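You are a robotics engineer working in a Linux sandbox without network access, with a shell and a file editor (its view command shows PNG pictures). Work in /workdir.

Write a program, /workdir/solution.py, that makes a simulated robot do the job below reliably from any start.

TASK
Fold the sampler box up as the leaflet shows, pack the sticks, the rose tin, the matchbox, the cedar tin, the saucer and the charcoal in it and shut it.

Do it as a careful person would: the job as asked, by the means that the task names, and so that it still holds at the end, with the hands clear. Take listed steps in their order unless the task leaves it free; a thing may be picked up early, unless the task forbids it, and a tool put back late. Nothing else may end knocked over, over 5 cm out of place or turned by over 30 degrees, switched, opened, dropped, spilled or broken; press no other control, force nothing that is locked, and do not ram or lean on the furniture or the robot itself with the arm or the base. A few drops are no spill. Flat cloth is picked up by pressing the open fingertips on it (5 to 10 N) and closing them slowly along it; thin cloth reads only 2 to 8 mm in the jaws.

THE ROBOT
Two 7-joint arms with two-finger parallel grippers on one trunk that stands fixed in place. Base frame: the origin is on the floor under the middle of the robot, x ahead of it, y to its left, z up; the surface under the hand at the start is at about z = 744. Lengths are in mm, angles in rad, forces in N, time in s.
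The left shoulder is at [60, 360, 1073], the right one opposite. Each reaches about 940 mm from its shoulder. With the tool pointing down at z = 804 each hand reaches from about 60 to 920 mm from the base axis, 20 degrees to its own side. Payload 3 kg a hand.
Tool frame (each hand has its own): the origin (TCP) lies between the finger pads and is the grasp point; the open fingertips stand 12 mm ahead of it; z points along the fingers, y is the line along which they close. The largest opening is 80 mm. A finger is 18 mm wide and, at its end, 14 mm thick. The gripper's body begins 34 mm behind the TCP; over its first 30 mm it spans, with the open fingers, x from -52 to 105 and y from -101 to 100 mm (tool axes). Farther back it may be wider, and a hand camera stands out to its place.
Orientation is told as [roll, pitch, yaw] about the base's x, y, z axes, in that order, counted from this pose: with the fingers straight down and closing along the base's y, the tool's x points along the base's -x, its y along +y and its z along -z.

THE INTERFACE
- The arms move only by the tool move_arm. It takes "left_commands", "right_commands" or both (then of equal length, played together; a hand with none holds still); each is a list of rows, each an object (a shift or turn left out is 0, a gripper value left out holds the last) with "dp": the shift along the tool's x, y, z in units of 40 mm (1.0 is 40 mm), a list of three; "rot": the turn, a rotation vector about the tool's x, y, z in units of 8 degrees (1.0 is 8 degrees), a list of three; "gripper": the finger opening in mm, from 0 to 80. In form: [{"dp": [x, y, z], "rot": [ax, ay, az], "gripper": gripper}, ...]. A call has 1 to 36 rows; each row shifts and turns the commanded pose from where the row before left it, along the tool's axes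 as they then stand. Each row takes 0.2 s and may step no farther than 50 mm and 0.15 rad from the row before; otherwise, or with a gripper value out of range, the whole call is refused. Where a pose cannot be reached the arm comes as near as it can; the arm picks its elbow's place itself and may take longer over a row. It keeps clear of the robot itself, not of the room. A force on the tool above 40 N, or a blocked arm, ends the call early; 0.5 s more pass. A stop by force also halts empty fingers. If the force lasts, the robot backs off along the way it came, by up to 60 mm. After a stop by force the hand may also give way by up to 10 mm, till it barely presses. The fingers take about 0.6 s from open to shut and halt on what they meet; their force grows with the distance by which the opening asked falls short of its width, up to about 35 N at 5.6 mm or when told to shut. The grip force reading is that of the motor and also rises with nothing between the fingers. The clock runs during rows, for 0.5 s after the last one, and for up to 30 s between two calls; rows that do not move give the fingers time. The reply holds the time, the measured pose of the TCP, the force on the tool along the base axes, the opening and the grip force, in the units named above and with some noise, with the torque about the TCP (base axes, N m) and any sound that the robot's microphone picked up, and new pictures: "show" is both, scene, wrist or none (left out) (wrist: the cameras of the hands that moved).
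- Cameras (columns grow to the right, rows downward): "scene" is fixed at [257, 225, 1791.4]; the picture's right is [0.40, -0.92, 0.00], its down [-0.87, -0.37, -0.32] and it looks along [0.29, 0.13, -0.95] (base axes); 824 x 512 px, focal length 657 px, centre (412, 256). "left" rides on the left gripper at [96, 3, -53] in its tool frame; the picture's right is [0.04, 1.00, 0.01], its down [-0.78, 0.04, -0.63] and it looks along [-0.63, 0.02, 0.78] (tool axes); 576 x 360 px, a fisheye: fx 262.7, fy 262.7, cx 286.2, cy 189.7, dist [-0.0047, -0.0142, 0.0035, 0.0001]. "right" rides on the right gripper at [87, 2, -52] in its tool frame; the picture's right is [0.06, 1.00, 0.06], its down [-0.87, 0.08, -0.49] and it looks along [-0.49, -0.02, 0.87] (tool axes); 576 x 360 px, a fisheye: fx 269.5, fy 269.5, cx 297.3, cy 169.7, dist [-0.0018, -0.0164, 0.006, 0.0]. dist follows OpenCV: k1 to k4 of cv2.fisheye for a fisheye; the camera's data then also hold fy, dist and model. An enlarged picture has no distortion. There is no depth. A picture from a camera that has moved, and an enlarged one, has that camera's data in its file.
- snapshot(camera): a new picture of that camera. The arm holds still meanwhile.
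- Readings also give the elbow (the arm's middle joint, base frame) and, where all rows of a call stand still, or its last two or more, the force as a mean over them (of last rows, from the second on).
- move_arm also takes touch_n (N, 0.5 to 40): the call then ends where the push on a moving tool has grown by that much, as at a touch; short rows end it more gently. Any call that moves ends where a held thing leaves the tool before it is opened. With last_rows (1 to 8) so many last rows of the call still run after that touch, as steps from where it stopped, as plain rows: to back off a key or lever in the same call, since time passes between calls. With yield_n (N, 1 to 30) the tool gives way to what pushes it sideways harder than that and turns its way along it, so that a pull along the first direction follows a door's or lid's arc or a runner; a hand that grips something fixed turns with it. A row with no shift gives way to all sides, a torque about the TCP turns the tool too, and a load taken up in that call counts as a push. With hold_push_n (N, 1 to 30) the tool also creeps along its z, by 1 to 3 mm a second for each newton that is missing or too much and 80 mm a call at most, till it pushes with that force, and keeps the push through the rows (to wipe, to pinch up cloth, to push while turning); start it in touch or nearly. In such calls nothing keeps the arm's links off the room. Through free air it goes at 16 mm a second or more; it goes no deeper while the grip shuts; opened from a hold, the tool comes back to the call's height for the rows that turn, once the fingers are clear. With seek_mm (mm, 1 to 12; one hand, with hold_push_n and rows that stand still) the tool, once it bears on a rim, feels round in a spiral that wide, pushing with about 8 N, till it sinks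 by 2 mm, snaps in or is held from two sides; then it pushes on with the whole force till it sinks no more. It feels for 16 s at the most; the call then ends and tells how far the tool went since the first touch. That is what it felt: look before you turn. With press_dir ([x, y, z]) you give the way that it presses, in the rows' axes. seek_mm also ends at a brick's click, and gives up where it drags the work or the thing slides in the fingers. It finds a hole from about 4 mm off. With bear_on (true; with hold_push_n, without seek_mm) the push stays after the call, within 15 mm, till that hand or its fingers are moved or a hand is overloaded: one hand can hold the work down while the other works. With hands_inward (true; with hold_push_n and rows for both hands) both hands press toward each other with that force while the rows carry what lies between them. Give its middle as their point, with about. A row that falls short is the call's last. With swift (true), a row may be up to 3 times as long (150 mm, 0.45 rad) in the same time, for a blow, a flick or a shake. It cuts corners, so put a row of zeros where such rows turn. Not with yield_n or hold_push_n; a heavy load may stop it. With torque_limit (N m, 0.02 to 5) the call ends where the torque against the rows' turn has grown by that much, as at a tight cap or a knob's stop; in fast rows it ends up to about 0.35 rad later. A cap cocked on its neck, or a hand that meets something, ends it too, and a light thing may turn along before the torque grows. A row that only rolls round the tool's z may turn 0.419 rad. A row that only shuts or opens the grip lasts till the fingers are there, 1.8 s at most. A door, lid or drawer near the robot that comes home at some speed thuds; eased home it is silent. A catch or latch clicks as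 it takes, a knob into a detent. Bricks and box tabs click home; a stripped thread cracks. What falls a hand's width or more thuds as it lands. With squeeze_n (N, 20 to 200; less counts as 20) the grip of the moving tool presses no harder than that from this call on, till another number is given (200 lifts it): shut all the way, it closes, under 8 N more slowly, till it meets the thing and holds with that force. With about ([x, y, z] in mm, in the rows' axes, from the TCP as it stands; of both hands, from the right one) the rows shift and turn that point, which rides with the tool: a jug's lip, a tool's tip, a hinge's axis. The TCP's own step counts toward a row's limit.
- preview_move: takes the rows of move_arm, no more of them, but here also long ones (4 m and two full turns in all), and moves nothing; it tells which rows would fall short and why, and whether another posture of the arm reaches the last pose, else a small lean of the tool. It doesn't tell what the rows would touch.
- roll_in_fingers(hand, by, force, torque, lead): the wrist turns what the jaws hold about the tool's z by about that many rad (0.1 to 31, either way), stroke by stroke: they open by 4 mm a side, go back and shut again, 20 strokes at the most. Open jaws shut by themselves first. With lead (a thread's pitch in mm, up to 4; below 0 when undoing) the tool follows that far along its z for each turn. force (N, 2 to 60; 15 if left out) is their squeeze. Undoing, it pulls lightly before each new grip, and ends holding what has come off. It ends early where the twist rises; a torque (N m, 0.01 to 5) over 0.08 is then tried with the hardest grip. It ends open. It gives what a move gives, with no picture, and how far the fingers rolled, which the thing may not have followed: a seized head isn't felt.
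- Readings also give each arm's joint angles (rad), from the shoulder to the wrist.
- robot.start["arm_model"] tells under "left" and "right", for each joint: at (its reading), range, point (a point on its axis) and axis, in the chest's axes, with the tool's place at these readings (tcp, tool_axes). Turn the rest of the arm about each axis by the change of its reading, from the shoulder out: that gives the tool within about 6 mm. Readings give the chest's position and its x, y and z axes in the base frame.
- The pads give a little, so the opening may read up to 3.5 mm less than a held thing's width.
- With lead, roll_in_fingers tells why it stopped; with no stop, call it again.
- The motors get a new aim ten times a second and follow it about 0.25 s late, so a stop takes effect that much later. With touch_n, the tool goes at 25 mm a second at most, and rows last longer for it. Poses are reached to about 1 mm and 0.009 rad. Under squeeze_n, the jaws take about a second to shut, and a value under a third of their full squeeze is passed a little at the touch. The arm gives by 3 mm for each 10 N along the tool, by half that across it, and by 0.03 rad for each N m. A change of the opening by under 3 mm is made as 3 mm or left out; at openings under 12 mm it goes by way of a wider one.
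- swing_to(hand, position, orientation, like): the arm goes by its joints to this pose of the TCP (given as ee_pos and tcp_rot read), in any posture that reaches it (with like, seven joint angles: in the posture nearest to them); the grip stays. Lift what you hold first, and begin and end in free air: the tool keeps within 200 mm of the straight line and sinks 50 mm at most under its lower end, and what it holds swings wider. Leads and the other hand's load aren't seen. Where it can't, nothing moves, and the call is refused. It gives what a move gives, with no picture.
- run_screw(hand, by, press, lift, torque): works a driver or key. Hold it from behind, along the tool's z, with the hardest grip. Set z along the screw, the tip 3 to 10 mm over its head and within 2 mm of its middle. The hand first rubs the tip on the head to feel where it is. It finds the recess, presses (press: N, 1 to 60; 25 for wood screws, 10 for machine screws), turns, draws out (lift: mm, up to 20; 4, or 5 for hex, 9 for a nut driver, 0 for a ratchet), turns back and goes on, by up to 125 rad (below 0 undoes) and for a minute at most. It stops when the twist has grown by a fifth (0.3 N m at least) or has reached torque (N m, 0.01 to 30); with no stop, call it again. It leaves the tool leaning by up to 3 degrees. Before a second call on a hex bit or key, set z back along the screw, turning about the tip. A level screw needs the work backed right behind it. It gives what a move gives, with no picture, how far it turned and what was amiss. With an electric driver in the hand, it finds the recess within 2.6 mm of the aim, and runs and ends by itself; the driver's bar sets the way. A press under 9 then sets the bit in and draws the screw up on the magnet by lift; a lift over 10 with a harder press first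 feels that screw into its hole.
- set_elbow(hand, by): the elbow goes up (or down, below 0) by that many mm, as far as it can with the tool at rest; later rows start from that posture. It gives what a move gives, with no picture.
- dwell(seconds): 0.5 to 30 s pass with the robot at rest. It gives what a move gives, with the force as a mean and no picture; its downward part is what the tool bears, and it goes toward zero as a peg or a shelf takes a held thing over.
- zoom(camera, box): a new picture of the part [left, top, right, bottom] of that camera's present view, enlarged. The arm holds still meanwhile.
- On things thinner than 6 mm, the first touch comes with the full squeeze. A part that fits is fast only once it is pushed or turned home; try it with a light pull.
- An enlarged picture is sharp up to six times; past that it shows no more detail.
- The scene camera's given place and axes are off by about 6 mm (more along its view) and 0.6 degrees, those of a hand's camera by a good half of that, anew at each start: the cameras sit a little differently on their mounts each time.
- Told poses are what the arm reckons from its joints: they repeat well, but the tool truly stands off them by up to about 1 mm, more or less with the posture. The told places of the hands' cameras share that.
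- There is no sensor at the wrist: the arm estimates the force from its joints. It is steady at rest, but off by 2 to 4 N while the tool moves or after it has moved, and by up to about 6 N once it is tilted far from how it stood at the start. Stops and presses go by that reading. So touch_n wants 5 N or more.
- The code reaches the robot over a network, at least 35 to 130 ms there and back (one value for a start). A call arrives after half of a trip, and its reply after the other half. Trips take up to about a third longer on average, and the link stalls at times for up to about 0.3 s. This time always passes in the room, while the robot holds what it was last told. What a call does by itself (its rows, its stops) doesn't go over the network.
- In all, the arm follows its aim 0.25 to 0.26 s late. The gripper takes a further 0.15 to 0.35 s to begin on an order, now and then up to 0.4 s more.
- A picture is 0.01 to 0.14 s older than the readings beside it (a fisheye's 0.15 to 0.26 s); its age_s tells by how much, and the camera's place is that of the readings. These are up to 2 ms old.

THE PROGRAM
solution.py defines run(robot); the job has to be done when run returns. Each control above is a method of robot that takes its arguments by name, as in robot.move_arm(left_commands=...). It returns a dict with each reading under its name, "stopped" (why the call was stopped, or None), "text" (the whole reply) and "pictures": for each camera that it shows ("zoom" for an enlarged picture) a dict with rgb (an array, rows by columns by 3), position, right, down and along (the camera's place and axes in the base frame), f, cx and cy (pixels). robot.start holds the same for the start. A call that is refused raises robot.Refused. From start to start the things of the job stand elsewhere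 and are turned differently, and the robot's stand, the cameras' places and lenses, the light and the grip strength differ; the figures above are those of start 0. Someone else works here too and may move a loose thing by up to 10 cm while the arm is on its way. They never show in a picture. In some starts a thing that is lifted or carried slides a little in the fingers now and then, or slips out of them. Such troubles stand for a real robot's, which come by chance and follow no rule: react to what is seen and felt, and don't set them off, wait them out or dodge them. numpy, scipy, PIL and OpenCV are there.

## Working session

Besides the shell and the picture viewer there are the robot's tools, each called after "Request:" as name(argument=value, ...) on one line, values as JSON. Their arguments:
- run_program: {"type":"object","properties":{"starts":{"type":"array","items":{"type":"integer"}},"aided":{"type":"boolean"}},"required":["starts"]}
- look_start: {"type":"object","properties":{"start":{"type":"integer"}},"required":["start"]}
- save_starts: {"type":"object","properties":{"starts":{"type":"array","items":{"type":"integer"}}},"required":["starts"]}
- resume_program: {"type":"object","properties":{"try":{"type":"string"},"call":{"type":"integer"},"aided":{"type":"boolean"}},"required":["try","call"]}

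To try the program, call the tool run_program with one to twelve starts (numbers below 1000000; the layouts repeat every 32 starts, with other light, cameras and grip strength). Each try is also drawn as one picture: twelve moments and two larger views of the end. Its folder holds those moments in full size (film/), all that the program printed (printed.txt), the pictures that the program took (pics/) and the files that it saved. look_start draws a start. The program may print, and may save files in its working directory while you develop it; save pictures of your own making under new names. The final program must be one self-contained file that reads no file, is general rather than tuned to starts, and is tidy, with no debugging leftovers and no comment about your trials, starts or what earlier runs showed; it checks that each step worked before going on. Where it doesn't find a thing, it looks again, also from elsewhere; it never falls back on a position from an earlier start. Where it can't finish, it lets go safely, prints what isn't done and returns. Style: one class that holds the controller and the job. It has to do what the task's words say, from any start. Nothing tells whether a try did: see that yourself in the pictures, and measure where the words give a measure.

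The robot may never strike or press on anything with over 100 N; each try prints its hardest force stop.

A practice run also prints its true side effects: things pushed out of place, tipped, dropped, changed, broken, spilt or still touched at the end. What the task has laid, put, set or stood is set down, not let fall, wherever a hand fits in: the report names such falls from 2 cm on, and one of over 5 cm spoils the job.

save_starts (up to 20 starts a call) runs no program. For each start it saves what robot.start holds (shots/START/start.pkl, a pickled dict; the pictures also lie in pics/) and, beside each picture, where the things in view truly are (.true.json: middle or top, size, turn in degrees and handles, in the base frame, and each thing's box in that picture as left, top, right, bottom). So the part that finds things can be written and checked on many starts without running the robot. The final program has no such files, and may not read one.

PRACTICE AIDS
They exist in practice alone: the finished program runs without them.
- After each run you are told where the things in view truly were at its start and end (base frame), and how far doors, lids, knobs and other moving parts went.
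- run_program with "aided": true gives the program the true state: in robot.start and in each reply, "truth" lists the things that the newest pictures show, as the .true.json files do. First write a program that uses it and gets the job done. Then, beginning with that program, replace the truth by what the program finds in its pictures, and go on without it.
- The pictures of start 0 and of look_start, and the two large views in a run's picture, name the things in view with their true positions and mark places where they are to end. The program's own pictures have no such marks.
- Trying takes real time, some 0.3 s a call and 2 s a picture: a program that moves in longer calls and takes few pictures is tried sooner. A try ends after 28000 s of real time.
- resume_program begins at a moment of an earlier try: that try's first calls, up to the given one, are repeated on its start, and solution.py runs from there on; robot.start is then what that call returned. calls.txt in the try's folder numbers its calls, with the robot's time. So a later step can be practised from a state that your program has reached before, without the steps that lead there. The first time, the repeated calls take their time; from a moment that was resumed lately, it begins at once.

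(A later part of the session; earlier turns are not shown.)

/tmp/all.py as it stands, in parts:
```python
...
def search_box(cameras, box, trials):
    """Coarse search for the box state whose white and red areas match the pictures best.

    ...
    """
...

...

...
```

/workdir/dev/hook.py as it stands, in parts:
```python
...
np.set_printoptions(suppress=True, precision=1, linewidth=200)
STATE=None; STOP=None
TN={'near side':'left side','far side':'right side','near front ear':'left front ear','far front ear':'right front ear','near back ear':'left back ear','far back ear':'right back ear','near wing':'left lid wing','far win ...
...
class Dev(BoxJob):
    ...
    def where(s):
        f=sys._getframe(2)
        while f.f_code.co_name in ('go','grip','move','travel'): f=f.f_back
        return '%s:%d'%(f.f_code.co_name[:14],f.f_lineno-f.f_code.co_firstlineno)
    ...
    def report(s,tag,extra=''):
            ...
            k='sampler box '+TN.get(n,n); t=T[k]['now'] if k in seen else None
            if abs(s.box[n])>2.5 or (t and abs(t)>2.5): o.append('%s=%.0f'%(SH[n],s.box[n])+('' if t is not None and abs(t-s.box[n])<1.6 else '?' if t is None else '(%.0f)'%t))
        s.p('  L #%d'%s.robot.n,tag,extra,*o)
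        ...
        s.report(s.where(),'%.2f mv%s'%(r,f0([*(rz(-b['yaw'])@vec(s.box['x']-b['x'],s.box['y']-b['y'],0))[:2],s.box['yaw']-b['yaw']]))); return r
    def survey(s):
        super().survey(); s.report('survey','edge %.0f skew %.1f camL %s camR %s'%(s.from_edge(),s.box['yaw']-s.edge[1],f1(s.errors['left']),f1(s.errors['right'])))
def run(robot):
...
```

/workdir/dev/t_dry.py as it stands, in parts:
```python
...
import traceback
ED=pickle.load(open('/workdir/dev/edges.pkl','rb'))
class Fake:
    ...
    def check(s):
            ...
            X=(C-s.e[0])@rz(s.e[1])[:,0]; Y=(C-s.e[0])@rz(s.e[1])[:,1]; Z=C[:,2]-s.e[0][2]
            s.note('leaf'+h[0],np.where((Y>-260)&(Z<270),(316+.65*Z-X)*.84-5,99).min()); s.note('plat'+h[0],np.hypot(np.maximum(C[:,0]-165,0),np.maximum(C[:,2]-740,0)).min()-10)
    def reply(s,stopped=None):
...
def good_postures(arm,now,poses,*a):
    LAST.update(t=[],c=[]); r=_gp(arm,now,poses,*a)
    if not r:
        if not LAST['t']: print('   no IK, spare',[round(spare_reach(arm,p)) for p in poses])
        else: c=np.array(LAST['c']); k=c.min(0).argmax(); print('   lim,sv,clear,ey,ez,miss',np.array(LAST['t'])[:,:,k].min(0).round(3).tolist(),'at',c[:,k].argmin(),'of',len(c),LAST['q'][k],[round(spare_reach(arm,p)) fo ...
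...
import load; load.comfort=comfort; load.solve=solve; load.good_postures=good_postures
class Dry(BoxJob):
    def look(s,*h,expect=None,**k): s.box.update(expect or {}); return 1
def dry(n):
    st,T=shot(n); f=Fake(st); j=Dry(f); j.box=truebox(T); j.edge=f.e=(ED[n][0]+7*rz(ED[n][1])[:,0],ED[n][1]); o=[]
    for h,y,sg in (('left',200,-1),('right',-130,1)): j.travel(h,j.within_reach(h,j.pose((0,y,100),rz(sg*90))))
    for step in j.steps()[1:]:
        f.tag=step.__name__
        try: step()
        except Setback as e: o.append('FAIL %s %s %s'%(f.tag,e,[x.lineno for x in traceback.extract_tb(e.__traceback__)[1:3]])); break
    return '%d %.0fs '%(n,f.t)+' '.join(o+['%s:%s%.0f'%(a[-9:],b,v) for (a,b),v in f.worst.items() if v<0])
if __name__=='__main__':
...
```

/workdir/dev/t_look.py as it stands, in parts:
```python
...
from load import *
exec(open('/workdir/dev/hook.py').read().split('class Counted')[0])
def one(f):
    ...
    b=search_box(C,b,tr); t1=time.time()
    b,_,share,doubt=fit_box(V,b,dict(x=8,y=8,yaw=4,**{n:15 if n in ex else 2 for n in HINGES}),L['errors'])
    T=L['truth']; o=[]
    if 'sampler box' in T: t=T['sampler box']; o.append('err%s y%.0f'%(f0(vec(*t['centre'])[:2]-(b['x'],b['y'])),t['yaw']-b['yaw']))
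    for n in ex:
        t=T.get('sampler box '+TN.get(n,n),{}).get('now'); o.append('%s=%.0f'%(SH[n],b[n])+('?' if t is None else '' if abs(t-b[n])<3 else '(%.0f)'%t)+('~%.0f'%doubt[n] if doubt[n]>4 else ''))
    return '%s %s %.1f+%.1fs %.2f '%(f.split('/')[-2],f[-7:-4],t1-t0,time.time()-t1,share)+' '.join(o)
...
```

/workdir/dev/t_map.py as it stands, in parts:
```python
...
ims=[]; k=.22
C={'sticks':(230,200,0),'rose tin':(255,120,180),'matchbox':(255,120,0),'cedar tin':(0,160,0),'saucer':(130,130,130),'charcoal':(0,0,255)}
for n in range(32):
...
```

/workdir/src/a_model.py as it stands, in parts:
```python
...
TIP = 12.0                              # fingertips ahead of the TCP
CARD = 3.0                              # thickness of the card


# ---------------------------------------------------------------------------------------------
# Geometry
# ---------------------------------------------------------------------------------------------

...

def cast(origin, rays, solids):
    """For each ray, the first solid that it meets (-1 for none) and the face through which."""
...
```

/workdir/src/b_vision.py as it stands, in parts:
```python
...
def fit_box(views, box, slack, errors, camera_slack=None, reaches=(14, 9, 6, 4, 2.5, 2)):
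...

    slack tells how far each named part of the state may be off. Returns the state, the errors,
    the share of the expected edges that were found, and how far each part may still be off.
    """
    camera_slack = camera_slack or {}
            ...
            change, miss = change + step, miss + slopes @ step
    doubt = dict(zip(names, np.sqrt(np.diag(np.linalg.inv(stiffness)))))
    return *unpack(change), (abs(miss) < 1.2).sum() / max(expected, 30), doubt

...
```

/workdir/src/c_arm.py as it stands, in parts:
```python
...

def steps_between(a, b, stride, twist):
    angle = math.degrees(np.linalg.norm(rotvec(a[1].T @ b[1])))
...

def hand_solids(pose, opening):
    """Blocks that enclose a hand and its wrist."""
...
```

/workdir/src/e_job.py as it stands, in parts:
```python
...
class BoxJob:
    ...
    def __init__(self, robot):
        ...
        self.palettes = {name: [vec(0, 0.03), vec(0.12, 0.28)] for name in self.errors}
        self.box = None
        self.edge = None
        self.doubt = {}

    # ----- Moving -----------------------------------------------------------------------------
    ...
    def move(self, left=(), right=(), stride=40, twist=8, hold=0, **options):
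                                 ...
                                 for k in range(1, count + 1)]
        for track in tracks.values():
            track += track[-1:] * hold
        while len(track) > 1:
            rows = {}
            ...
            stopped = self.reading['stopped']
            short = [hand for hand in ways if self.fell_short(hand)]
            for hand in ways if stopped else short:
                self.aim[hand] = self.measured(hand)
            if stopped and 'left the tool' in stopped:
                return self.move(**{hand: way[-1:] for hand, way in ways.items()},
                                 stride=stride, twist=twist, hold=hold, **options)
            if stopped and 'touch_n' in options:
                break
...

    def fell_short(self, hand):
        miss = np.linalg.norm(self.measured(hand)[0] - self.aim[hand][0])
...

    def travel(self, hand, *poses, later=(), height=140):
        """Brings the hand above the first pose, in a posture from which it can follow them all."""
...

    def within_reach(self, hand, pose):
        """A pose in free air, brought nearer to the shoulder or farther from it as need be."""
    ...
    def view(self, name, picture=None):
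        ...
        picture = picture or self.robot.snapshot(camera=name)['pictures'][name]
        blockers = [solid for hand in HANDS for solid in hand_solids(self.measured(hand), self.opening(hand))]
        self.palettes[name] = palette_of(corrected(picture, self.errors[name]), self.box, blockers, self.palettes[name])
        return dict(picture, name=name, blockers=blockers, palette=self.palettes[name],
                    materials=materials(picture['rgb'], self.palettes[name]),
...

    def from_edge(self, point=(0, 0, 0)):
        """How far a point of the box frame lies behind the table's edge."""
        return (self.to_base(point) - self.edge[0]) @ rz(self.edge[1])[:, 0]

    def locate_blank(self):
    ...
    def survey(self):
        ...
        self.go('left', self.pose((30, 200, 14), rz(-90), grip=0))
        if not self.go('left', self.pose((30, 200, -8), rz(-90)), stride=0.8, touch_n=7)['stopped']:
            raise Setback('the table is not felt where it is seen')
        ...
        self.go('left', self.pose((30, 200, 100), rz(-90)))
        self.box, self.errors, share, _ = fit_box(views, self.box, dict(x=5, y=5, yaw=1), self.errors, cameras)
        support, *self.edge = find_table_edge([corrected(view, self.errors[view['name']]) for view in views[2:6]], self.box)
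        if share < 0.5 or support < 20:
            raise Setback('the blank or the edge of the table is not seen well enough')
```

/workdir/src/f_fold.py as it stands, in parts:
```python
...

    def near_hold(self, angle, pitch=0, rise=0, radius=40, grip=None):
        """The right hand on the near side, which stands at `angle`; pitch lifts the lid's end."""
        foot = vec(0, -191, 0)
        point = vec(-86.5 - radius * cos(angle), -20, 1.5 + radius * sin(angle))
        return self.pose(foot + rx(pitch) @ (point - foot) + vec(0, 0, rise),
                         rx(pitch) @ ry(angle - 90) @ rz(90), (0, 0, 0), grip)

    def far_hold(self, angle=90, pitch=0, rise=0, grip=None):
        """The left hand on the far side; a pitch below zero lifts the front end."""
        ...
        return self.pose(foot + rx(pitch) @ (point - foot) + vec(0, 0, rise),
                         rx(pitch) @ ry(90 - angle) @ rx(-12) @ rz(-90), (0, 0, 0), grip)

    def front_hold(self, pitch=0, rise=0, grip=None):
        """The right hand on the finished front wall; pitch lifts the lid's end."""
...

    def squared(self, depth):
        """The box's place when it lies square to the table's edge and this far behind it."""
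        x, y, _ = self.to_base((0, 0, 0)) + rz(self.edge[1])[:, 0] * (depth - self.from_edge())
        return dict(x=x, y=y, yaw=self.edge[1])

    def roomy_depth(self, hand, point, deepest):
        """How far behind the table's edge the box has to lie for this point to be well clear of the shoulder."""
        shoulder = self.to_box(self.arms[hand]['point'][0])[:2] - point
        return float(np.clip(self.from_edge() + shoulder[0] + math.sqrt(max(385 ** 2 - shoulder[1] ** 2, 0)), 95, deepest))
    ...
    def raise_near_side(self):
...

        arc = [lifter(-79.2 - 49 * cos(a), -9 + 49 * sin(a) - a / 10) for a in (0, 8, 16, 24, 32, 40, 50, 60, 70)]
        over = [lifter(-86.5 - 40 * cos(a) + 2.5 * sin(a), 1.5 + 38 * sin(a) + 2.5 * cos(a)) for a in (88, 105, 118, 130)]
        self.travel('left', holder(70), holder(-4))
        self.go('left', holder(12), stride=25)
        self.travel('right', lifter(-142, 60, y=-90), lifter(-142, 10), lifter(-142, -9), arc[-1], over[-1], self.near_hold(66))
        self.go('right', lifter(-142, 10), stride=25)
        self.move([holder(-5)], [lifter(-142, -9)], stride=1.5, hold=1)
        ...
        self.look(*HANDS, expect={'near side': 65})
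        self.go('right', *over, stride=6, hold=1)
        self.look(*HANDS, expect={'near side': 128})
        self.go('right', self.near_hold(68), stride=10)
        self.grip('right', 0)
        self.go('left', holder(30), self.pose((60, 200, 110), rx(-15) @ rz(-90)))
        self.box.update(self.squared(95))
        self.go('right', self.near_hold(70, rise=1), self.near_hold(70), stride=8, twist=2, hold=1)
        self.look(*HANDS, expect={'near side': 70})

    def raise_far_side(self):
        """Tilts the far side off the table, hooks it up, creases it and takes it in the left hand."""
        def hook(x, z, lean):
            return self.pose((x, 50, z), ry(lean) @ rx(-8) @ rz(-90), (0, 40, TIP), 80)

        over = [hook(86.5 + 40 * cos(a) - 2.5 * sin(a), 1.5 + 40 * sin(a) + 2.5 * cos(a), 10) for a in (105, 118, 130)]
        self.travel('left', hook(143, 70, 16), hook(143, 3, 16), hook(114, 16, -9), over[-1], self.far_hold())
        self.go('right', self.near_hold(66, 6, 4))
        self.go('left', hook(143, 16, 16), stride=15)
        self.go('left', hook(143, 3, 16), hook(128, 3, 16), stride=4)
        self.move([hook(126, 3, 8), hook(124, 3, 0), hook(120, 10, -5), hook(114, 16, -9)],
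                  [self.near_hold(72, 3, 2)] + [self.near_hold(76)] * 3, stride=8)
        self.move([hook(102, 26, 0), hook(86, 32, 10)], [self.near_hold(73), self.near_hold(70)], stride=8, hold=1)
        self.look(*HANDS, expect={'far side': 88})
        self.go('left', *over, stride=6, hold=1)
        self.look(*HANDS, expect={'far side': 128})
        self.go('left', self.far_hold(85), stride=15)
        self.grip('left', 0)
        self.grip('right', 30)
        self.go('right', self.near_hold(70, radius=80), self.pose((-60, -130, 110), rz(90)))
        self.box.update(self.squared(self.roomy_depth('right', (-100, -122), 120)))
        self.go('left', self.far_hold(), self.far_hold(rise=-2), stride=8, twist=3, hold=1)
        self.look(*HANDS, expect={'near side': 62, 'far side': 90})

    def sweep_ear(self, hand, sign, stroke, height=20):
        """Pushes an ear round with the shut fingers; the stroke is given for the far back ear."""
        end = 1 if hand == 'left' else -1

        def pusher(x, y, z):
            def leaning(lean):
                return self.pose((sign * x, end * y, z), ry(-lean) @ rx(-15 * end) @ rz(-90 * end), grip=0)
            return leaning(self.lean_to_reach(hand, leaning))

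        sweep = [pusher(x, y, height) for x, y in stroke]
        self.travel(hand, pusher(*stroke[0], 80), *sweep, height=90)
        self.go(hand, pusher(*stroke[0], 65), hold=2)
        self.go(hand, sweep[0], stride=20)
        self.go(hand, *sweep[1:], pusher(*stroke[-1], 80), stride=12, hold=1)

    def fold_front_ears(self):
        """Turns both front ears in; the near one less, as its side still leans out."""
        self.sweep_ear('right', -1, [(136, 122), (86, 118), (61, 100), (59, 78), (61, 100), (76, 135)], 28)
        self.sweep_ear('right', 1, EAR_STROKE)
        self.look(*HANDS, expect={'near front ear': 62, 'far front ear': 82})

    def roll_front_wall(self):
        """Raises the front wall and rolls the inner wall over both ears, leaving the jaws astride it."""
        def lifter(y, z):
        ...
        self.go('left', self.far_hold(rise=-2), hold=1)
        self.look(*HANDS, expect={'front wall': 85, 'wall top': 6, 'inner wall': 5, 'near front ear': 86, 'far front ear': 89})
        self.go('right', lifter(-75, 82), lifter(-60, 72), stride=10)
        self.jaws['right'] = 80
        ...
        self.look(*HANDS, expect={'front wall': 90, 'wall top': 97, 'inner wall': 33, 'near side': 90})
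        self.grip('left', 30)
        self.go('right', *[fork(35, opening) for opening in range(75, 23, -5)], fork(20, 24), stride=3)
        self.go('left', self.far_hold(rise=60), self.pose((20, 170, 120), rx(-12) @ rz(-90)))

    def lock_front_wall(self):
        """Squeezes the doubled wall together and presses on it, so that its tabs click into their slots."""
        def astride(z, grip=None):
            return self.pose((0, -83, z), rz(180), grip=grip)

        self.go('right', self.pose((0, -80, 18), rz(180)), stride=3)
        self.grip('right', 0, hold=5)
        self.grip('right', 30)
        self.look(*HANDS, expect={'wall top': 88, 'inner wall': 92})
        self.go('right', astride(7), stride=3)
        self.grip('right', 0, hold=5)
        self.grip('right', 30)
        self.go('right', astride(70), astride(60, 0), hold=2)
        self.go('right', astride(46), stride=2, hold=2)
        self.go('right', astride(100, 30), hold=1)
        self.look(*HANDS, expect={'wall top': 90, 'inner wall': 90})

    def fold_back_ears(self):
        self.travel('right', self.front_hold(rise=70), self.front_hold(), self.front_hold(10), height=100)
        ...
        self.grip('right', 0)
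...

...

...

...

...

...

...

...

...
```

```bash
cd /workdir/dev
cat > /tmp/m.py <<'EOF'
import sys; sys.path.insert(0,'/workdir/dev')
from load import *
ED=pickle.load(open('/workdir/dev/edges.pkl','rb'))
N=['sticks','rose tin','matchbox','cedar tin','saucer','charcoal']; ims=[]
for n in range(32):
    st,T=shot(n); e=ED[n]; R=rz(e[1]); b=vec(*T['sampler box']['centre']); o=e[0]+7*R[:,0]; o=o+R[:,1]*((b-o)@R[:,1])
    f=lambda k:((vec(*T[k]['centre'])-o)@R)[:2]
    l=f('box leaflet') if 'box leaflet' in T else None
    print(n,'%.0f'%e[1],'leaf',l.round() if l is not None else None,T.get('box leaflet',{}).get('yaw',0)+90-round(e[1]),'far',[(k[:3],*f(k).round().astype(int).tolist()) for k in N if k in T and f(k)[0]>300],'minY %.0f'%min(f(k)[1] for k in N if k in T))
    if n in (1,3,5,8,14,17,20,27,30):
        X,Y=np.meshgrid(np.arange(700,-50,-2.),np.arange(300,-800,-2.),indexing='ij'); P=np.stack([X,Y,0*X],-1)@R.T+o
        c=st['pictures']['right']; im=np.nan_to_num(sample(c['rgb'].astype(np.float32),project(c,P))).astype(np.uint8)
        for k in range(0,550,50): im[:,k]=im[:,k]//2+60
        for k in range(0,375,50): im[k]=im[k]//2+60
        cv2.putText(im,str(n),(5,20),0,.7,(255,255,0),2); ims.append(im)
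tile(ims,3)
EOF
python3 /tmp/m.py
```

```text
0 35 leaf None 55 far [('ced', 354, -283)] minY -440
1 4 leaf None 86 far [('ced', 386, -248)] minY -388
2 8 leaf None 82 far [('cha', 431, -365)] minY -534
3 -8 leaf [413. -29.] 0.0 far [('ros', 405, -424), ('mat', 405, -331), ('cha', 316, -315)] minY -424
4 15 leaf None 75 far [] minY -464
5 7 leaf None 83 far [('ros', 390, -281), ('mat', 347, -391)] minY -401
6 -7 leaf [424. -61.] -1.0 far [('ros', 327, -389), ('sau', 337, -479)] minY -550
7 10 leaf [424.   7.] -1.0 far [('mat', 368, -419)] minY -450
8 3 leaf None 87 far [('sau', 380, -281), ('cha', 386, -406)] minY -422
9 -8 leaf None 98 far [('ros', 319, -260)] minY -410
10 -10 leaf [409.  -9.] 0.0 far [('ros', 389, -304), ('ced', 375, -394)] minY -403
11 2 leaf None 88 far [('sti', 314, -218), ('ros', 451, -256), ('mat', 350, -273), ('sau', 414, -362)] minY -408
12 -12 leaf None 102 far [('sti', 339, -450), ('cha', 360, -304)] minY -450
13 4 leaf [420.  -1.] 0.0 far [('mat', 388, -302), ('cha', 343, -401)] minY -425
14 2 leaf None 88 far [('ced', 363, -300)] minY -390
15 4 leaf [426.  48.] 0.0 far [('ros', 316, -304), ('mat', 410, -306)] minY -397
16 10 leaf [427.  49.] 0.0 far [('mat', 455, -305)] minY -407
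17 6 leaf [407. -58.] -2.0 far [('cha', 374, -417)] minY -526
18 11 leaf None 79 far [] minY -422
19 -5 leaf None 95 far [('ced', 318, -322)] minY -493
20 2 leaf None 88 far [] minY -430
21 -9 leaf None 99 far [('cha', 436, -383)] minY -470
22 32 leaf None 58 far [('ros', 414, -316), ('sau', 308, -271)] minY -403
23 6 leaf [413. -39.] 1.0 far [('ced', 429, -387), ('sau', 328, -422)] minY -486
24 4 leaf [415.  10.] 1.0 far [('ced', 316, -348)] minY -408
25 2 leaf None 88 far [('sau', 349, -330)] minY -480
26 2 leaf None 88 far [] minY -403
27 -8 leaf [414. -21.] -1.0 far [('mat', 339, -415), ('ced', 356, -321)] minY -462
28 11 leaf None 79 far [('mat', 384, -358)] minY -477
29 -7 leaf [ 412. -103.] -2.0 far [] minY -544
30 -8 leaf [426.  -9.] 2.0 far [('mat', 469, -348), ('cha', 318, -451)] minY -467
31 8 leaf [418.  -4.] -2.0 far [('ced', 368, -265), ('cha', 332, -400)] minY -485
```

View /workdir/out/a.png

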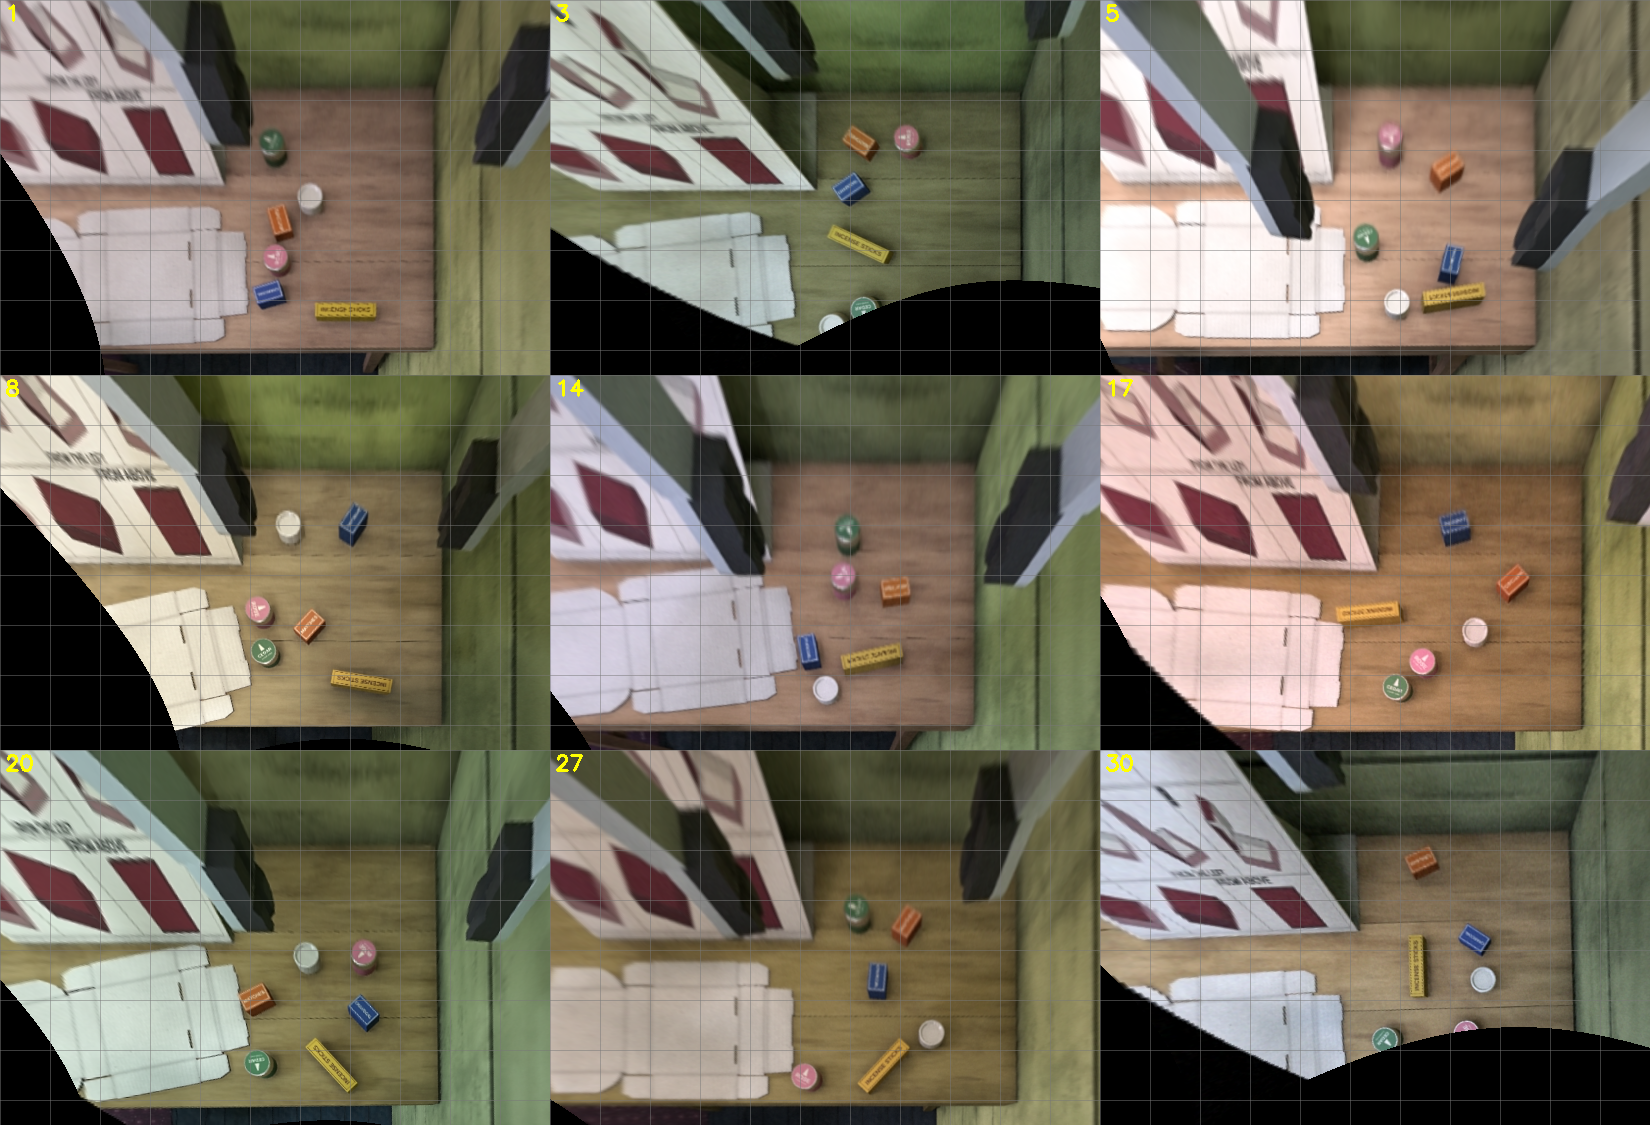

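```bash
cd /workdir
cat > src/d_things.py <<'EOF'
# ---------------------------------------------------------------------------------------------
# The things to pack
# ---------------------------------------------------------------------------------------------

# name: (length, width and height; tint against the card's white; X, Y and yaw in the box)
THINGS = {
    'sticks': ((115, 26, 20), (0.15, 0.75), (-13, 61, 0)),
    'rose tin': ((48, 48, 22), (0.32, -0.08), (-31, -43, 66)),
    'matchbox': ((53, 36, 16), (0.44, 0.47), (44, -32, 30)),
    'cedar tin': ((48, 48, 22), (-0.25, 0.23), (47, 21, 146)),
    'saucer': ((48, 48, 16), (0.0, 0.0), (3, -4, 0)),
    'charcoal': ((52, 34, 20), (-0.23, -0.37), (-50, 13, 0)),
}


def is_round(thing):
    return thing['size'][0] == thing['size'][1]


def outline_of(thing, margin=0):
    """The thing's corners around its own middle, counterclockwise, in the base frame's axes."""
    half = vec(*thing['size'][:2]) / 2 + margin
    corners = [(cos(a), sin(a)) for a in range(0, 360, 10)] if is_round(thing) else [(1, 1), (-1, 1), (-1, -1), (1, -1)]
    return corners * half @ rz(thing['yaw'])[:2, :2].T


def gap_to(thing, points):
    """How far points of the base frame are from the thing, seen from above."""
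    local = (points[..., :2] - thing['foot'][:2]) @ rz(thing['yaw'])[:2, :2]
    if is_round(thing):
        return np.linalg.norm(local, axis=-1) - thing['size'][0] / 2
    return np.linalg.norm(np.maximum(abs(local) - vec(*thing['size'][:2]) / 2, 0), axis=-1)


def likeness(camera):
    """For each thing, how much each pixel has its colour rather than another's or the table's."""
    white, wood = camera['palette']
    tints = np.float32([tint for _, tint, _ in THINGS.values()] + [wood - white, (0.7, -0.15)])
    distance = ((tint_of(log_colour(camera['rgb'], 1.0))[:, :, None] - np.float32(white) - tints) ** 2).sum(-1)
    weights = (distance + 0.004) ** -2.0
    return dict(zip(THINGS, (weights / weights.sum(-1, keepdims=True)).transpose(2, 0, 1).copy()))


def find_thing(cameras, name, middle, span, allowed):
    """Best match (score, thing) for a thing that stands within span of middle, where allowed(points) holds."""
    size, cell = THINGS[name][0], 2.0
    half = int(size[0] / 2 / cell) + 12
    steps = np.arange(-span - half * cell, span + half * cell + 1, cell)
    grid = middle + np.stack([*np.meshgrid(steps, steps), np.full((len(steps),) * 2, size[2] / 2)], -1)
    seen = np.array([sample(np.where(camera['free'], camera['likeness'][name], np.float32('nan')), project(camera, grid))
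                     for camera in cameras])
    like = np.float32((np.nansum(seen, 0) + 0.003) / (np.isfinite(seen).sum(0) + 0.01))
    feet = grid[half:-half, half:-half] - vec(0, 0, size[2] / 2)
    allowed = allowed(feet)
    best = (0.0, None)
    for yaw in range(0, 1 if size[0] == size[1] else 180, 5):
        thing = dict(name=name, size=size, yaw=yaw)
        shapes = np.zeros((3, 2 * half + 1, 2 * half + 1), np.float32)
        for shape, margin in zip(shapes, (0, 7, 17)):
            cv2.fillPoly(shape, [np.int32(16 * (outline_of(thing, margin) / cell + half))], 1.0, shift=4)
        ring = shapes[2] - shapes[1]
        scores = cv2.matchTemplate(like, shapes[0] / shapes[0].sum() - 1.5 * ring / ring.sum(), cv2.TM_CCORR) * allowed
        if scores.max() > best[0]:
            best = scores.max(), dict(thing, foot=feet.reshape(-1, 3)[scores.argmax()])
    return best


def fit_thing(camera, thing, ways=((1, 0, 0), (0, 1, 0)), reach=6, swivel=8):
    """Shifts the thing along two ways and turns it till its edges lie on those in the picture.

    Returns how clear these edges are, from 0 to 1, and the thing.
    """
    corners = np.c_[outline_of(thing), np.zeros(len(outline_of(thing)))]
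    points, directions = [], []
    for a, b in zip(corners, np.roll(corners, -1, 0)):
        count = max(1, int(np.linalg.norm(b - a) / 3))
        facing = np.cross(b - a, (0, 0, 1)) @ (camera['position'] - thing['foot'] - a) > 0
        for z in (thing['size'][2], 0)[:1 + facing]:
            points += [a + (b - a) * (k + 0.5) / count + vec(0, 0, z) for k in range(count)]
            directions += [(b - a) / np.linalg.norm(b - a)] * count
    points, directions = np.array(points), np.array(directions)
    shown = cast(camera['position'], thing['foot'] + points - camera['position'], camera['blockers'])[0] < 0
    points, directions = points[shown], directions[shown]
    if len(points) < 10:
        return 0.0, thing
    tangents = project(camera, thing['foot'] + points + directions) - project(camera, thing['foot'] + points)
    normals = tangents[:, ::-1] * (1, -1) / np.linalg.norm(tangents, axis=1, keepdims=True)
    scale = camera['f'] / np.linalg.norm(thing['foot'] - camera['position'])
    colour = log_colour(camera['rgb'])
    best = np.zeros(3)
    for step, shifts, turns in ((1.0, reach, swivel // 2), (0.3, 4, min(swivel, 3))):
        ranges = [np.arange(-count, count + 1) * unit for count, unit in
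                  ((shifts, step), (shifts, step), (0 if is_round(thing) else turns, 2 * step))]
        trials = best + np.stack(np.meshgrid(*ranges), -1).reshape(-1, 3)
        turned = points @ rotation(np.outer(np.radians(-trials[:, 2]), (0, 0, 1)))
        pixels = project(camera, (thing['foot'] + trials[:, :2] @ ways)[:, None] + turned)
        probe = normals * max(1.5, step * scale)
        contrast = np.linalg.norm(np.nan_to_num(sample(colour, pixels + probe) - sample(colour, pixels - probe)), axis=-1)
        scores = (contrast / (contrast + 0.25)).mean(1)
        best = trials[scores.argmax()]
    return scores.max(), dict(thing, foot=thing['foot'] + best[:2] @ ways, yaw=thing['yaw'] + best[2])


def find_leaflet(cameras, edge):
    """How far along the table's edge, to the left, the leaflet's right end is."""
    along, height = np.meshgrid(np.arange(-520, 100, 2.0), np.arange(10, 70, 4.0))
    points = edge[0] + np.stack([LEAFLET_FOOT + LEAFLET_SLOPE * height, along, height], -1) @ rz(edge[1]).T
    seen = np.concatenate([sample(camera['materials'], project(camera, points))[..., :2].sum(-1) for camera in cameras])
    paper = (np.nansum(seen, 0) + 0.5) / (np.isfinite(seen).sum(0) + 1)
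    return along[0, np.cumsum(paper - 0.5).argmin()]


EOF
python3 - <<'EOF'
p='/workdir/src/a_model.py'; s=open(p).read()
s=s.replace('''CARD = 3.0                              # thickness of the card
''','''CARD = 3.0                              # thickness of the card
TABLE_DEPTH = 520.0                     # from the table's edge to the wall behind it
TABLE_END = 410.0                       # from the leaflet's right end to the wall on the right
LEAFLET_FOOT = 316.0                    # from the table's edge to the leaflet, which leans back
LEAFLET_SLOPE = 0.65
''')
open(p,'w').write(s)
EOF
cat > dev/t_things.py <<'EOF'
from load import *
ED=pickle.load(open('/workdir/dev/edges.pkl','rb'))
def one(n):
    st,T=shot(n); b=truebox(T); e=(ED[n][0]+7*rz(ED[n][1])[:,0],ED[n][1]); R=rz(e[1])
    bl=[s for h in HANDS for s in hand_solids((vec(*st[h+'_ee_pos']),Rotation.from_euler('xyz',st[h+'_tcp_rot']).as_matrix()@DOWN),80)]
    V=[]
    for c in ('right','left','scene'):
        v=mkview(st['pictures'][c],c,b,bl); v['palette']=palette_of(v,b,bl,[vec(0,.03),vec(.12,.28)]); V.append(v)
    lf=find_leaflet(V[:2],e); o=['leaf %.0f'%lf+(' (%.0f)'%((vec(*T['box leaflet']['centre'])-e[0])@R[:,1]-210) if 'box leaflet' in T else '')]
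    v=V[0]; v['likeness']=likeness(v); px,sg=pixel_grid(v,4); fr=np.zeros(v['rgb'].shape[:2],np.uint8); ok=cast(v['position'],sg,bl+box_solids(b))[0]<0; fr[px[ok,1],px[ok,0]]=1; v['free']=cv2.dilate(fr,np.ones((4,4)))>0
    def allowed(P):
        L=(P-e[0])@R; return (L[...,0]>0)&(L[...,0]<510)&(L[...,1]>lf-400)&((L[...,0]<310)|(L[...,1]<lf-10))
    t0=time.time()
    for k in THINGS:
        s,t=find_thing([v],k,e[0]+R@vec(260,-350,0),330,allowed)
        if t is None or k not in T: o.append(k[:3]+' -'); continue
        q,t=fit_thing(v,t); d=np.linalg.norm(t['foot'][:2]-T[k]['centre'][:2]); a=0 if is_round(t) else wrap(t['yaw']-T[k]['yaw'],180)
        o.append('%s %.2f'%(k[:3],s)+(' !%.0f/%.0f'%(d,a) if d>12 or abs(a)>4 else ''))
    return '%d '%n+' '.join(o)
if __name__=='__main__':
    from multiprocessing import Pool
    for l in Pool(2).imap(one,[int(a) for a in sys.argv[1:]] or range(32)): print(l,flush=True)
EOF
cd dev; time OMP_NUM_THREADS=1 python3 t_things.py
```

```text
0 leaf -202 sti 0.97 ros 0.63 mat 0.79 ced 0.52 !16/0 sau 0.97 cha 0.90
1 leaf -156 sti 0.96 ros 0.73 mat 0.84 ced 0.59 !13/0 sau 0.90 cha 0.91
2 leaf -252 sti 0.93 ros 0.65 !14/0 mat 0.75 ced 0.74 sau 0.97 cha 0.92 !8/84
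3 leaf -240 (-239) sti 0.94 ros 0.75 mat 0.85 ced 0.31 sau 0.11 !378/0 cha 0.91
4 leaf -184 sti 0.92 ros 0.69 mat 0.78 ced 0.54 !12/0 sau 0.96 cha 0.84 !6/-58
5 leaf -188 sti 0.92 ros 0.80 !26/0 mat 0.90 ced 0.70 sau 0.95 cha 0.82
6 leaf -270 (-271) sti 0.95 ros 0.80 !15/0 mat 0.59 ced 0.82 sau 0.90 cha 0.91
7 leaf -202 (-203) sti 0.84 ros 0.62 !13/0 mat 0.81 ced 0.77 sau 0.97 cha 0.94
8 leaf -182 sti 0.84 ros 0.65 mat 0.61 ced 0.65 sau 0.89 cha 0.93
9 leaf -188 sti 0.96 ros 0.70 !16/0 mat 0.79 ced 0.78 sau 0.94 cha 0.97
10 leaf -224 (-219) sti 0.95 ros 0.68 mat 0.71 ced 0.73 sau 0.93 cha 0.88
11 leaf -158 sti 0.70 ros 0.67 !20/0 mat 0.61 ced 0.74 sau 0.77 cha 0.77
12 leaf -254 sti 0.76 ros 0.38 mat 0.75 ced 0.78 sau 0.95 cha 0.93
13 leaf -212 (-211) sti 0.90 ros 0.73 mat 0.86 ced 0.77 sau 0.95 cha 0.94
14 leaf -154 sti 0.95 ros 0.77 !19/0 mat 0.83 ced 0.76 sau 0.97 cha 0.73
15 leaf -160 (-162) sti 0.94 ros 0.81 !21/0 mat 0.73 ced 0.72 sau 0.82 cha 0.30
16 leaf -156 (-161) sti 0.95 ros 0.79 !19/0 mat 0.76 ced 0.81 sau 0.91 cha 0.83
17 leaf -264 (-268) sti 0.77 ros 0.76 mat 0.79 ced 0.80 sau 0.97 cha 0.94 !17/88
18 leaf -206 sti 0.95 ros 0.72 !21/0 mat 0.72 ced 0.82 sau 0.93 cha 0.89
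19 leaf -202 sti 0.88 ros 0.59 mat 0.38 ced 0.79 sau 0.96 cha 0.78
20 leaf -182 sti 0.96 ros 0.69 !14/0 mat 0.65 ced 0.77 sau 0.94 cha 0.95
21 leaf -240 sti 0.96 ros 0.73 mat 0.76 ced 0.78 sau 0.95 cha 0.90 !7/76
22 leaf -180 sti 0.88 ros 0.79 !41/0 mat 0.71 !13/90 ced 0.70 sau 0.83 !15/0 cha 0.89
23 leaf -252 (-249) sti 0.96 ros 0.67 mat 0.86 ced 0.80 !25/0 sau 0.90 cha 0.91
24 leaf -200 (-200) sti 0.94 ros 0.81 mat 0.67 ced 0.75 !16/0 sau 0.97 cha 0.95
25 leaf -246 sti 0.97 ros 0.80 mat 0.73 ced 0.78 sau 0.92 cha 0.93
26 leaf -208 sti 0.98 ros 0.79 mat 0.61 ced 0.79 sau 0.95 cha 0.89
27 leaf -230 (-231) sti 0.86 ros 0.73 mat 0.83 ced 0.78 sau 0.98 cha 0.88
28 leaf -226 sti 0.89 ros 0.66 !15/0 mat 0.89 ced 0.70 sau 0.75 cha 0.88
29 leaf -320 (-313) sti 0.63 ros 0.74 mat 0.48 ced 0.76 sau 0.96 cha 0.86
30 leaf -218 (-219) sti 0.89 ros 0.16 mat 0.84 ced 0.50 sau 0.97 cha 0.94
31 leaf -212 (-214) sti 0.80 ros 0.76 !24/0 mat 0.79 ced 0.08 !102/0 sau 0.95 cha 0.74
real	0m6.874s
user	0m12.583s
sys	0m0.387s
```

```bash
cd /workdir && python3 - <<'EOF'
def sub(p,*pairs):
    s=open(p).read()
    for a,b in zip(pairs[::2],pairs[1::2]):
        assert s.count(a)==1,(s.count(a),a)
        s=s.replace(a,b)
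    open(p,'w').write(s)
open('dev/sub.py','w').write('''def sub(p,*pairs):
    p='/workdir/'+p; s=open(p).read()
    for a,b in zip(pairs[::2],pairs[1::2]):
        assert s.count(a)==1,(s.count(a),a)
        s=s.replace(a,b)
    open(p,'w').write(s)
def redef(p,text):
    """replaces the def with the same name (method or function)"""
    import re
    p='/workdir/'+p; s=open(p).read(); text=text.strip('\\n'); m=re.match(r'( *)def (\\w+)',text); ind,name=m.groups()
    a=re.search(r'^%sdef %s\\('%(ind,name),s,re.M); assert a,name
    e=re.search(r'\\n+(?= {0,%d}\\S)|\\n*\\Z'%len(ind),s[a.end():])
    open(p,'w').write(s[:a.start()]+text+s[a.end()+e.start():])
''')
import sys; sys.path.insert(0,'dev'); from sub import *
sub('src/a_model.py','''def cast(origin''','''def least_gap(points, solids):
    """About how near the points come to the solids; below zero where one is inside."""
    return min((planes[:, :3] @ points.T - planes[:, 3:]).max(0).min() for planes in solids)


def cast(origin''')
sub('src/c_arm.py','''def steps_between(''','''def backed(pose, distance, grip=None):
    """The pose drawn back along the fingers."""
    return pose[0] - distance * pose[1][:, 2], pose[1], grip


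def raised(pose, height, grip=None):
    return pose[0] + vec(0, 0, height), pose[1], grip


def steps_between(''','''def hand_solids(''','''def lattice(xs, ys, zs):
    return np.stack(np.meshgrid(xs, ys, zs), -1).reshape(-1, 3).astype(float)


def finger_points(pose, opening):
    half = np.vstack([lattice((-9, 0, 9), opening / 2 + vec(0, 14), (TIP, 0)),
                      lattice((-10, 10), opening / 2 + vec(12, 26), (-20, -32))])
    return pose[0] + np.vstack([half, half * (1, -1, 1)]) @ pose[1].T


BODY_POINTS = np.vstack([lattice((-30, 0, 30), range(-100, 101, 10), (-34, -65, -100)),
                         lattice((-52,), (-40, 0, 40), (-35, -100)),
                         lattice((60, 85, 110), (-35, 0, 35), (-45, -100)),
                         lattice((-70, 0, 70), (-70, 0, 70), (-170, -260))])


def hand_solids(''')
sub('src/d_things.py','''def gap_to(''','''def thing_solid(thing, margin=0):
    return placed(prism(outline_of(thing, margin), 0, thing['size'][2] + margin), thing['foot'], np.eye(3))


def gap_to(''')
redef('src/d_things.py','''
def likeness(camera, solids):
    """For each thing, how much each pixel has its colour rather than another's or the table's.

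    NaN where one of the solids is in the way.
    """
    white, wood = camera['palette']
    tints = np.float32([tint for _, tint, _ in THINGS.values()] + [wood - white, (0.7, -0.15)])
    distance = ((tint_of(log_colour(camera['rgb'], 1.0))[:, :, None] - np.float32(white) - tints) ** 2).sum(-1)
    weights = (distance + 0.004) ** -2.0
    pixels, sight = pixel_grid(camera, 4)
    columns, rows = pixels[cast(camera['position'], sight, solids)[0] < 0].T
    free = np.zeros(camera['rgb'].shape[:2], np.uint8)
    free[rows, columns] = 1
    weights[cv2.dilate(free, np.ones((4, 4))) == 0] = np.nan
    return dict(zip(THINGS, (weights / weights.sum(-1, keepdims=True)).transpose(2, 0, 1).copy()))
''')
sub('src/d_things.py','''    seen = np.array([sample(np.where(camera['free'], camera['likeness'][name], np.float32('nan')), project(camera, grid))
                     for camera in cameras])
''','''    seen = np.array([sample(camera['likeness'][name], project(camera, grid)) for camera in cameras])
''')
sub('src/e_job.py','''        self.box = None
        self.edge = None
        self.doubt = {}
''','''        self.holds = dict.fromkeys(HANDS)       # per hand: what it holds, and the TCP's height when it took it
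        self.box = None
        self.edge = None                        # a point on the table's edge, and the yaw across the table
        self.leaflet = None                     # its right end, along that edge
        self.station = None                     # the box's place of work, along that edge
        self.things = {}
        self.packed = []
''','''            short = [hand for hand in ways if self.fell_short(hand)]
''','''            short = [hand for hand in moving if self.fell_short(hand)]
''','''        for track in tracks.values():
            track += track[-1:] * hold
''','''        moving = [hand for hand, track in tracks.items() if any((row[0] != track[0][0]).any() for row in track)]
        for track in tracks.values():
            track += track[-1:] * hold
''','''            if stopped and 'left the tool' in stopped:
                return''','''            if stopped and 'left the tool' in stopped:
                if any(self.holds[hand] and self.opening(hand) < 1.2 or self.carries(hand) for hand in ways):
                    raise Setback('something slipped out of the fingers')
                return''','''    def fell_short(self''','''    def carries(self, hand):
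        return bool(self.holds[hand]) and self.holds[hand][0] in THINGS

    def fell_short(self''','''    def travel(self, hand''','''    def touch(self, hand, pose, force=8, stride=4):
        """Goes toward the pose, slowly; tells whether the hand met something on the way."""
        return bool(self.go(hand, pose, stride=stride, touch_n=force)['stopped'])

    def close_on(self, hand, name, width, squeeze=200):
        found = self.grip(hand, 0, squeeze_n=squeeze)
        if not max(width - 5, width / 2) < found < 1.1 * width + 2.5:
            raise Setback(f'the {name} is not between the fingers')
        self.holds[hand] = name, self.measured(hand)[0][2]

    def pinch(self, hand, name, width, pose, *later):
        """Takes a wall of the box between the fingers, unless they hold it already."""
        if self.holds[hand]:
            return
        self.travel(hand, backed(pose, 45), pose, *later, height=100)
        self.go(hand, backed(pose, 35, width + 24), hold=1)
        if self.touch(hand, pose, 12, 5):
            raise Setback(f'the fingers struck the {name}')
        self.close_on(hand, name, width)

    def release(self, hand, widen=25):
        self.holds[hand] = None
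        self.grip(hand, min(self.opening(hand) + widen, 80), hold=1, squeeze_n=200)

    def travel(self, hand''','''    def within_reach(self''','''    def park(self, hand):
        place = vec(380, 540 if hand == 'left' else -300, self.box['z'] + 250)
        if np.linalg.norm(self.aim[hand][0] - place) > 10:
            self.travel(hand, (place, DOWN))

    def within_reach(self''','''        blockers = [solid for hand in HANDS for solid in hand_solids(self.measured(hand), self.opening(hand))]
''','''        blockers = [solid for hand in HANDS for solid in hand_solids(self.measured(hand), self.opening(hand))]
        blockers += [thing_solid(self.things[packed], 3) for packed in self.packed if self.box['back wall'] < 60]
''','''        return (self.to_base(point) - self.edge[0]) @ rz(self.edge[1])[:, 0]
''','''        return self.on_table(self.to_base(point))[0]
''','''    def from_edge(self''','''    def require(self, name, low, high=180):
        if not low <= self.box[name] <= high:
            raise Setback(f'the {name} stands at {self.box[name]:.0f} degrees')

    def review(self):
        """Looks at the whole box from above, without counting on what was known of it."""
        for _ in range(2):
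            before = self.to_base((0, 0, 0))
            for hand, y, yaw in (('left', 230, -90), ('right', -110, 90)):
                self.travel(hand, self.within_reach(hand, self.pose((-20, y, 270), rz(yaw))), height=270)
            self.move(*[[raised(self.aim[hand], 0, 80)] for hand in HANDS], hold=1)
            if self.look(*HANDS, widely=True) > 0.45 and np.linalg.norm(self.to_box(before)) < 30:
                return

    def on_table(self, points):
        """Points of the base frame as depth behind the table's edge, way along it to the left, and height."""
        return (points - self.edge[0]) @ rz(self.edge[1])

    def table_point(self, depth, along, height=0):
        return self.edge[0] + rz(self.edge[1]) @ vec(depth, along, height)

    def from_edge(self''','''        support, *self.edge = find_table_edge([corrected(view, self.errors[view['name']]) for view in views[2:6]], self.box)
        if share < 0.5 or support < 20:
            raise Setback('the blank or the edge of the table is not seen well enough')
''','''        support, *self.edge = find_table_edge(self.cameras(views[2:6]), self.box)
        if share < 0.5 or support < 20:
            raise Setback('the blank or the edge of the table is not seen well enough')
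        self.leaflet = find_leaflet(self.cameras(views), self.edge)
        self.station = self.on_table(self.to_base((0, 0, 0)))[1]
        self.station += self.toward_middle(50)

    def toward_middle(self, most):
        """A shift along the table's edge that brings the place of work nearer to the middle between the arms."""
        return -float(np.clip(self.table_point(95, self.station)[1] - 100, 0, most))
''','''        if not self.go('left', self.pose((30, 200, -8), rz(-90)), stride=0.8, touch_n=7)['stopped']:''','''        if not self.touch('left', self.pose((30, 200, -8), rz(-90)), 7, 0.8):''')
redef('src/e_job.py','''
    def look(self, *hands, expect=None, widely=False):
        """Measures the box anew. `expect` holds guesses for the hinges that have just been moved."""
        self.box.update(expect or {})
        views = [self.view(hand) for hand in hands]
        box, share = self.measure(views, [name for name in HINGES if name in (expect or {})])
        if widely or share < 0.4:
            other, other_share = self.measure(views, HINGES, (30, 15, 8, 4))
            if other_share > share + (-0.05 if widely else 0.15):
                box, share = other, other_share
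        self.box = box
        return share

    def measure(self, views, hinges, shifts=()):
        """The box state that fits the views, if these hinges may stand anyhow; shifts are the steps of a search for its place."""
        turns = [(name, range(-180, 180, 12)) for name in hinges]
        trials = [] if shifts else turns
        for shift in shifts:
            trials += [(name, shift * unit * np.arange(-3, 4)) for name, unit in (('x', 1), ('y', 1), ('yaw', 0.3))] * 2
            trials += turns if shift < 20 else []
        slack = dict(x=8, y=8, yaw=4, **{name: 15 if name in hinges else 2 for name in HINGES})
        box, _, share = fit_box(views, search_box(self.cameras(views), self.box, trials), slack, self.errors)
        return box, share

    def cameras(self, views):
        return [corrected(view, self.errors[view['name']]) for view in views]
''')
sub('src/e_job.py','self.box, self.errors, share, _ = fit_box','self.box, self.errors, share = fit_box')
sub('src/b_vision.py','''    slack tells how far each named part of the state may be off. Returns the state, the errors,
    the share of the expected edges that were found, and how far each part may still be off.
''','''    slack tells how far each named part of the state may be off. Returns the state, the errors
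    and the share of the expected edges that were found.
''','''    doubt = dict(zip(names, np.sqrt(np.diag(np.linalg.inv(stiffness)))))
''','',"max(expected, 30), doubt","max(expected, 30)")
sub('dev/t_look.py','b,_,share,doubt=','b,_,share=',"+('~%.0f'%doubt[n] if doubt[n]>4 else '')",'')

F='src/f_fold.py'
redef(F,'''
    def squared(self, depth):
        """The box's place of work, square to the table's edge and this far behind it, or as the arms can reach."""
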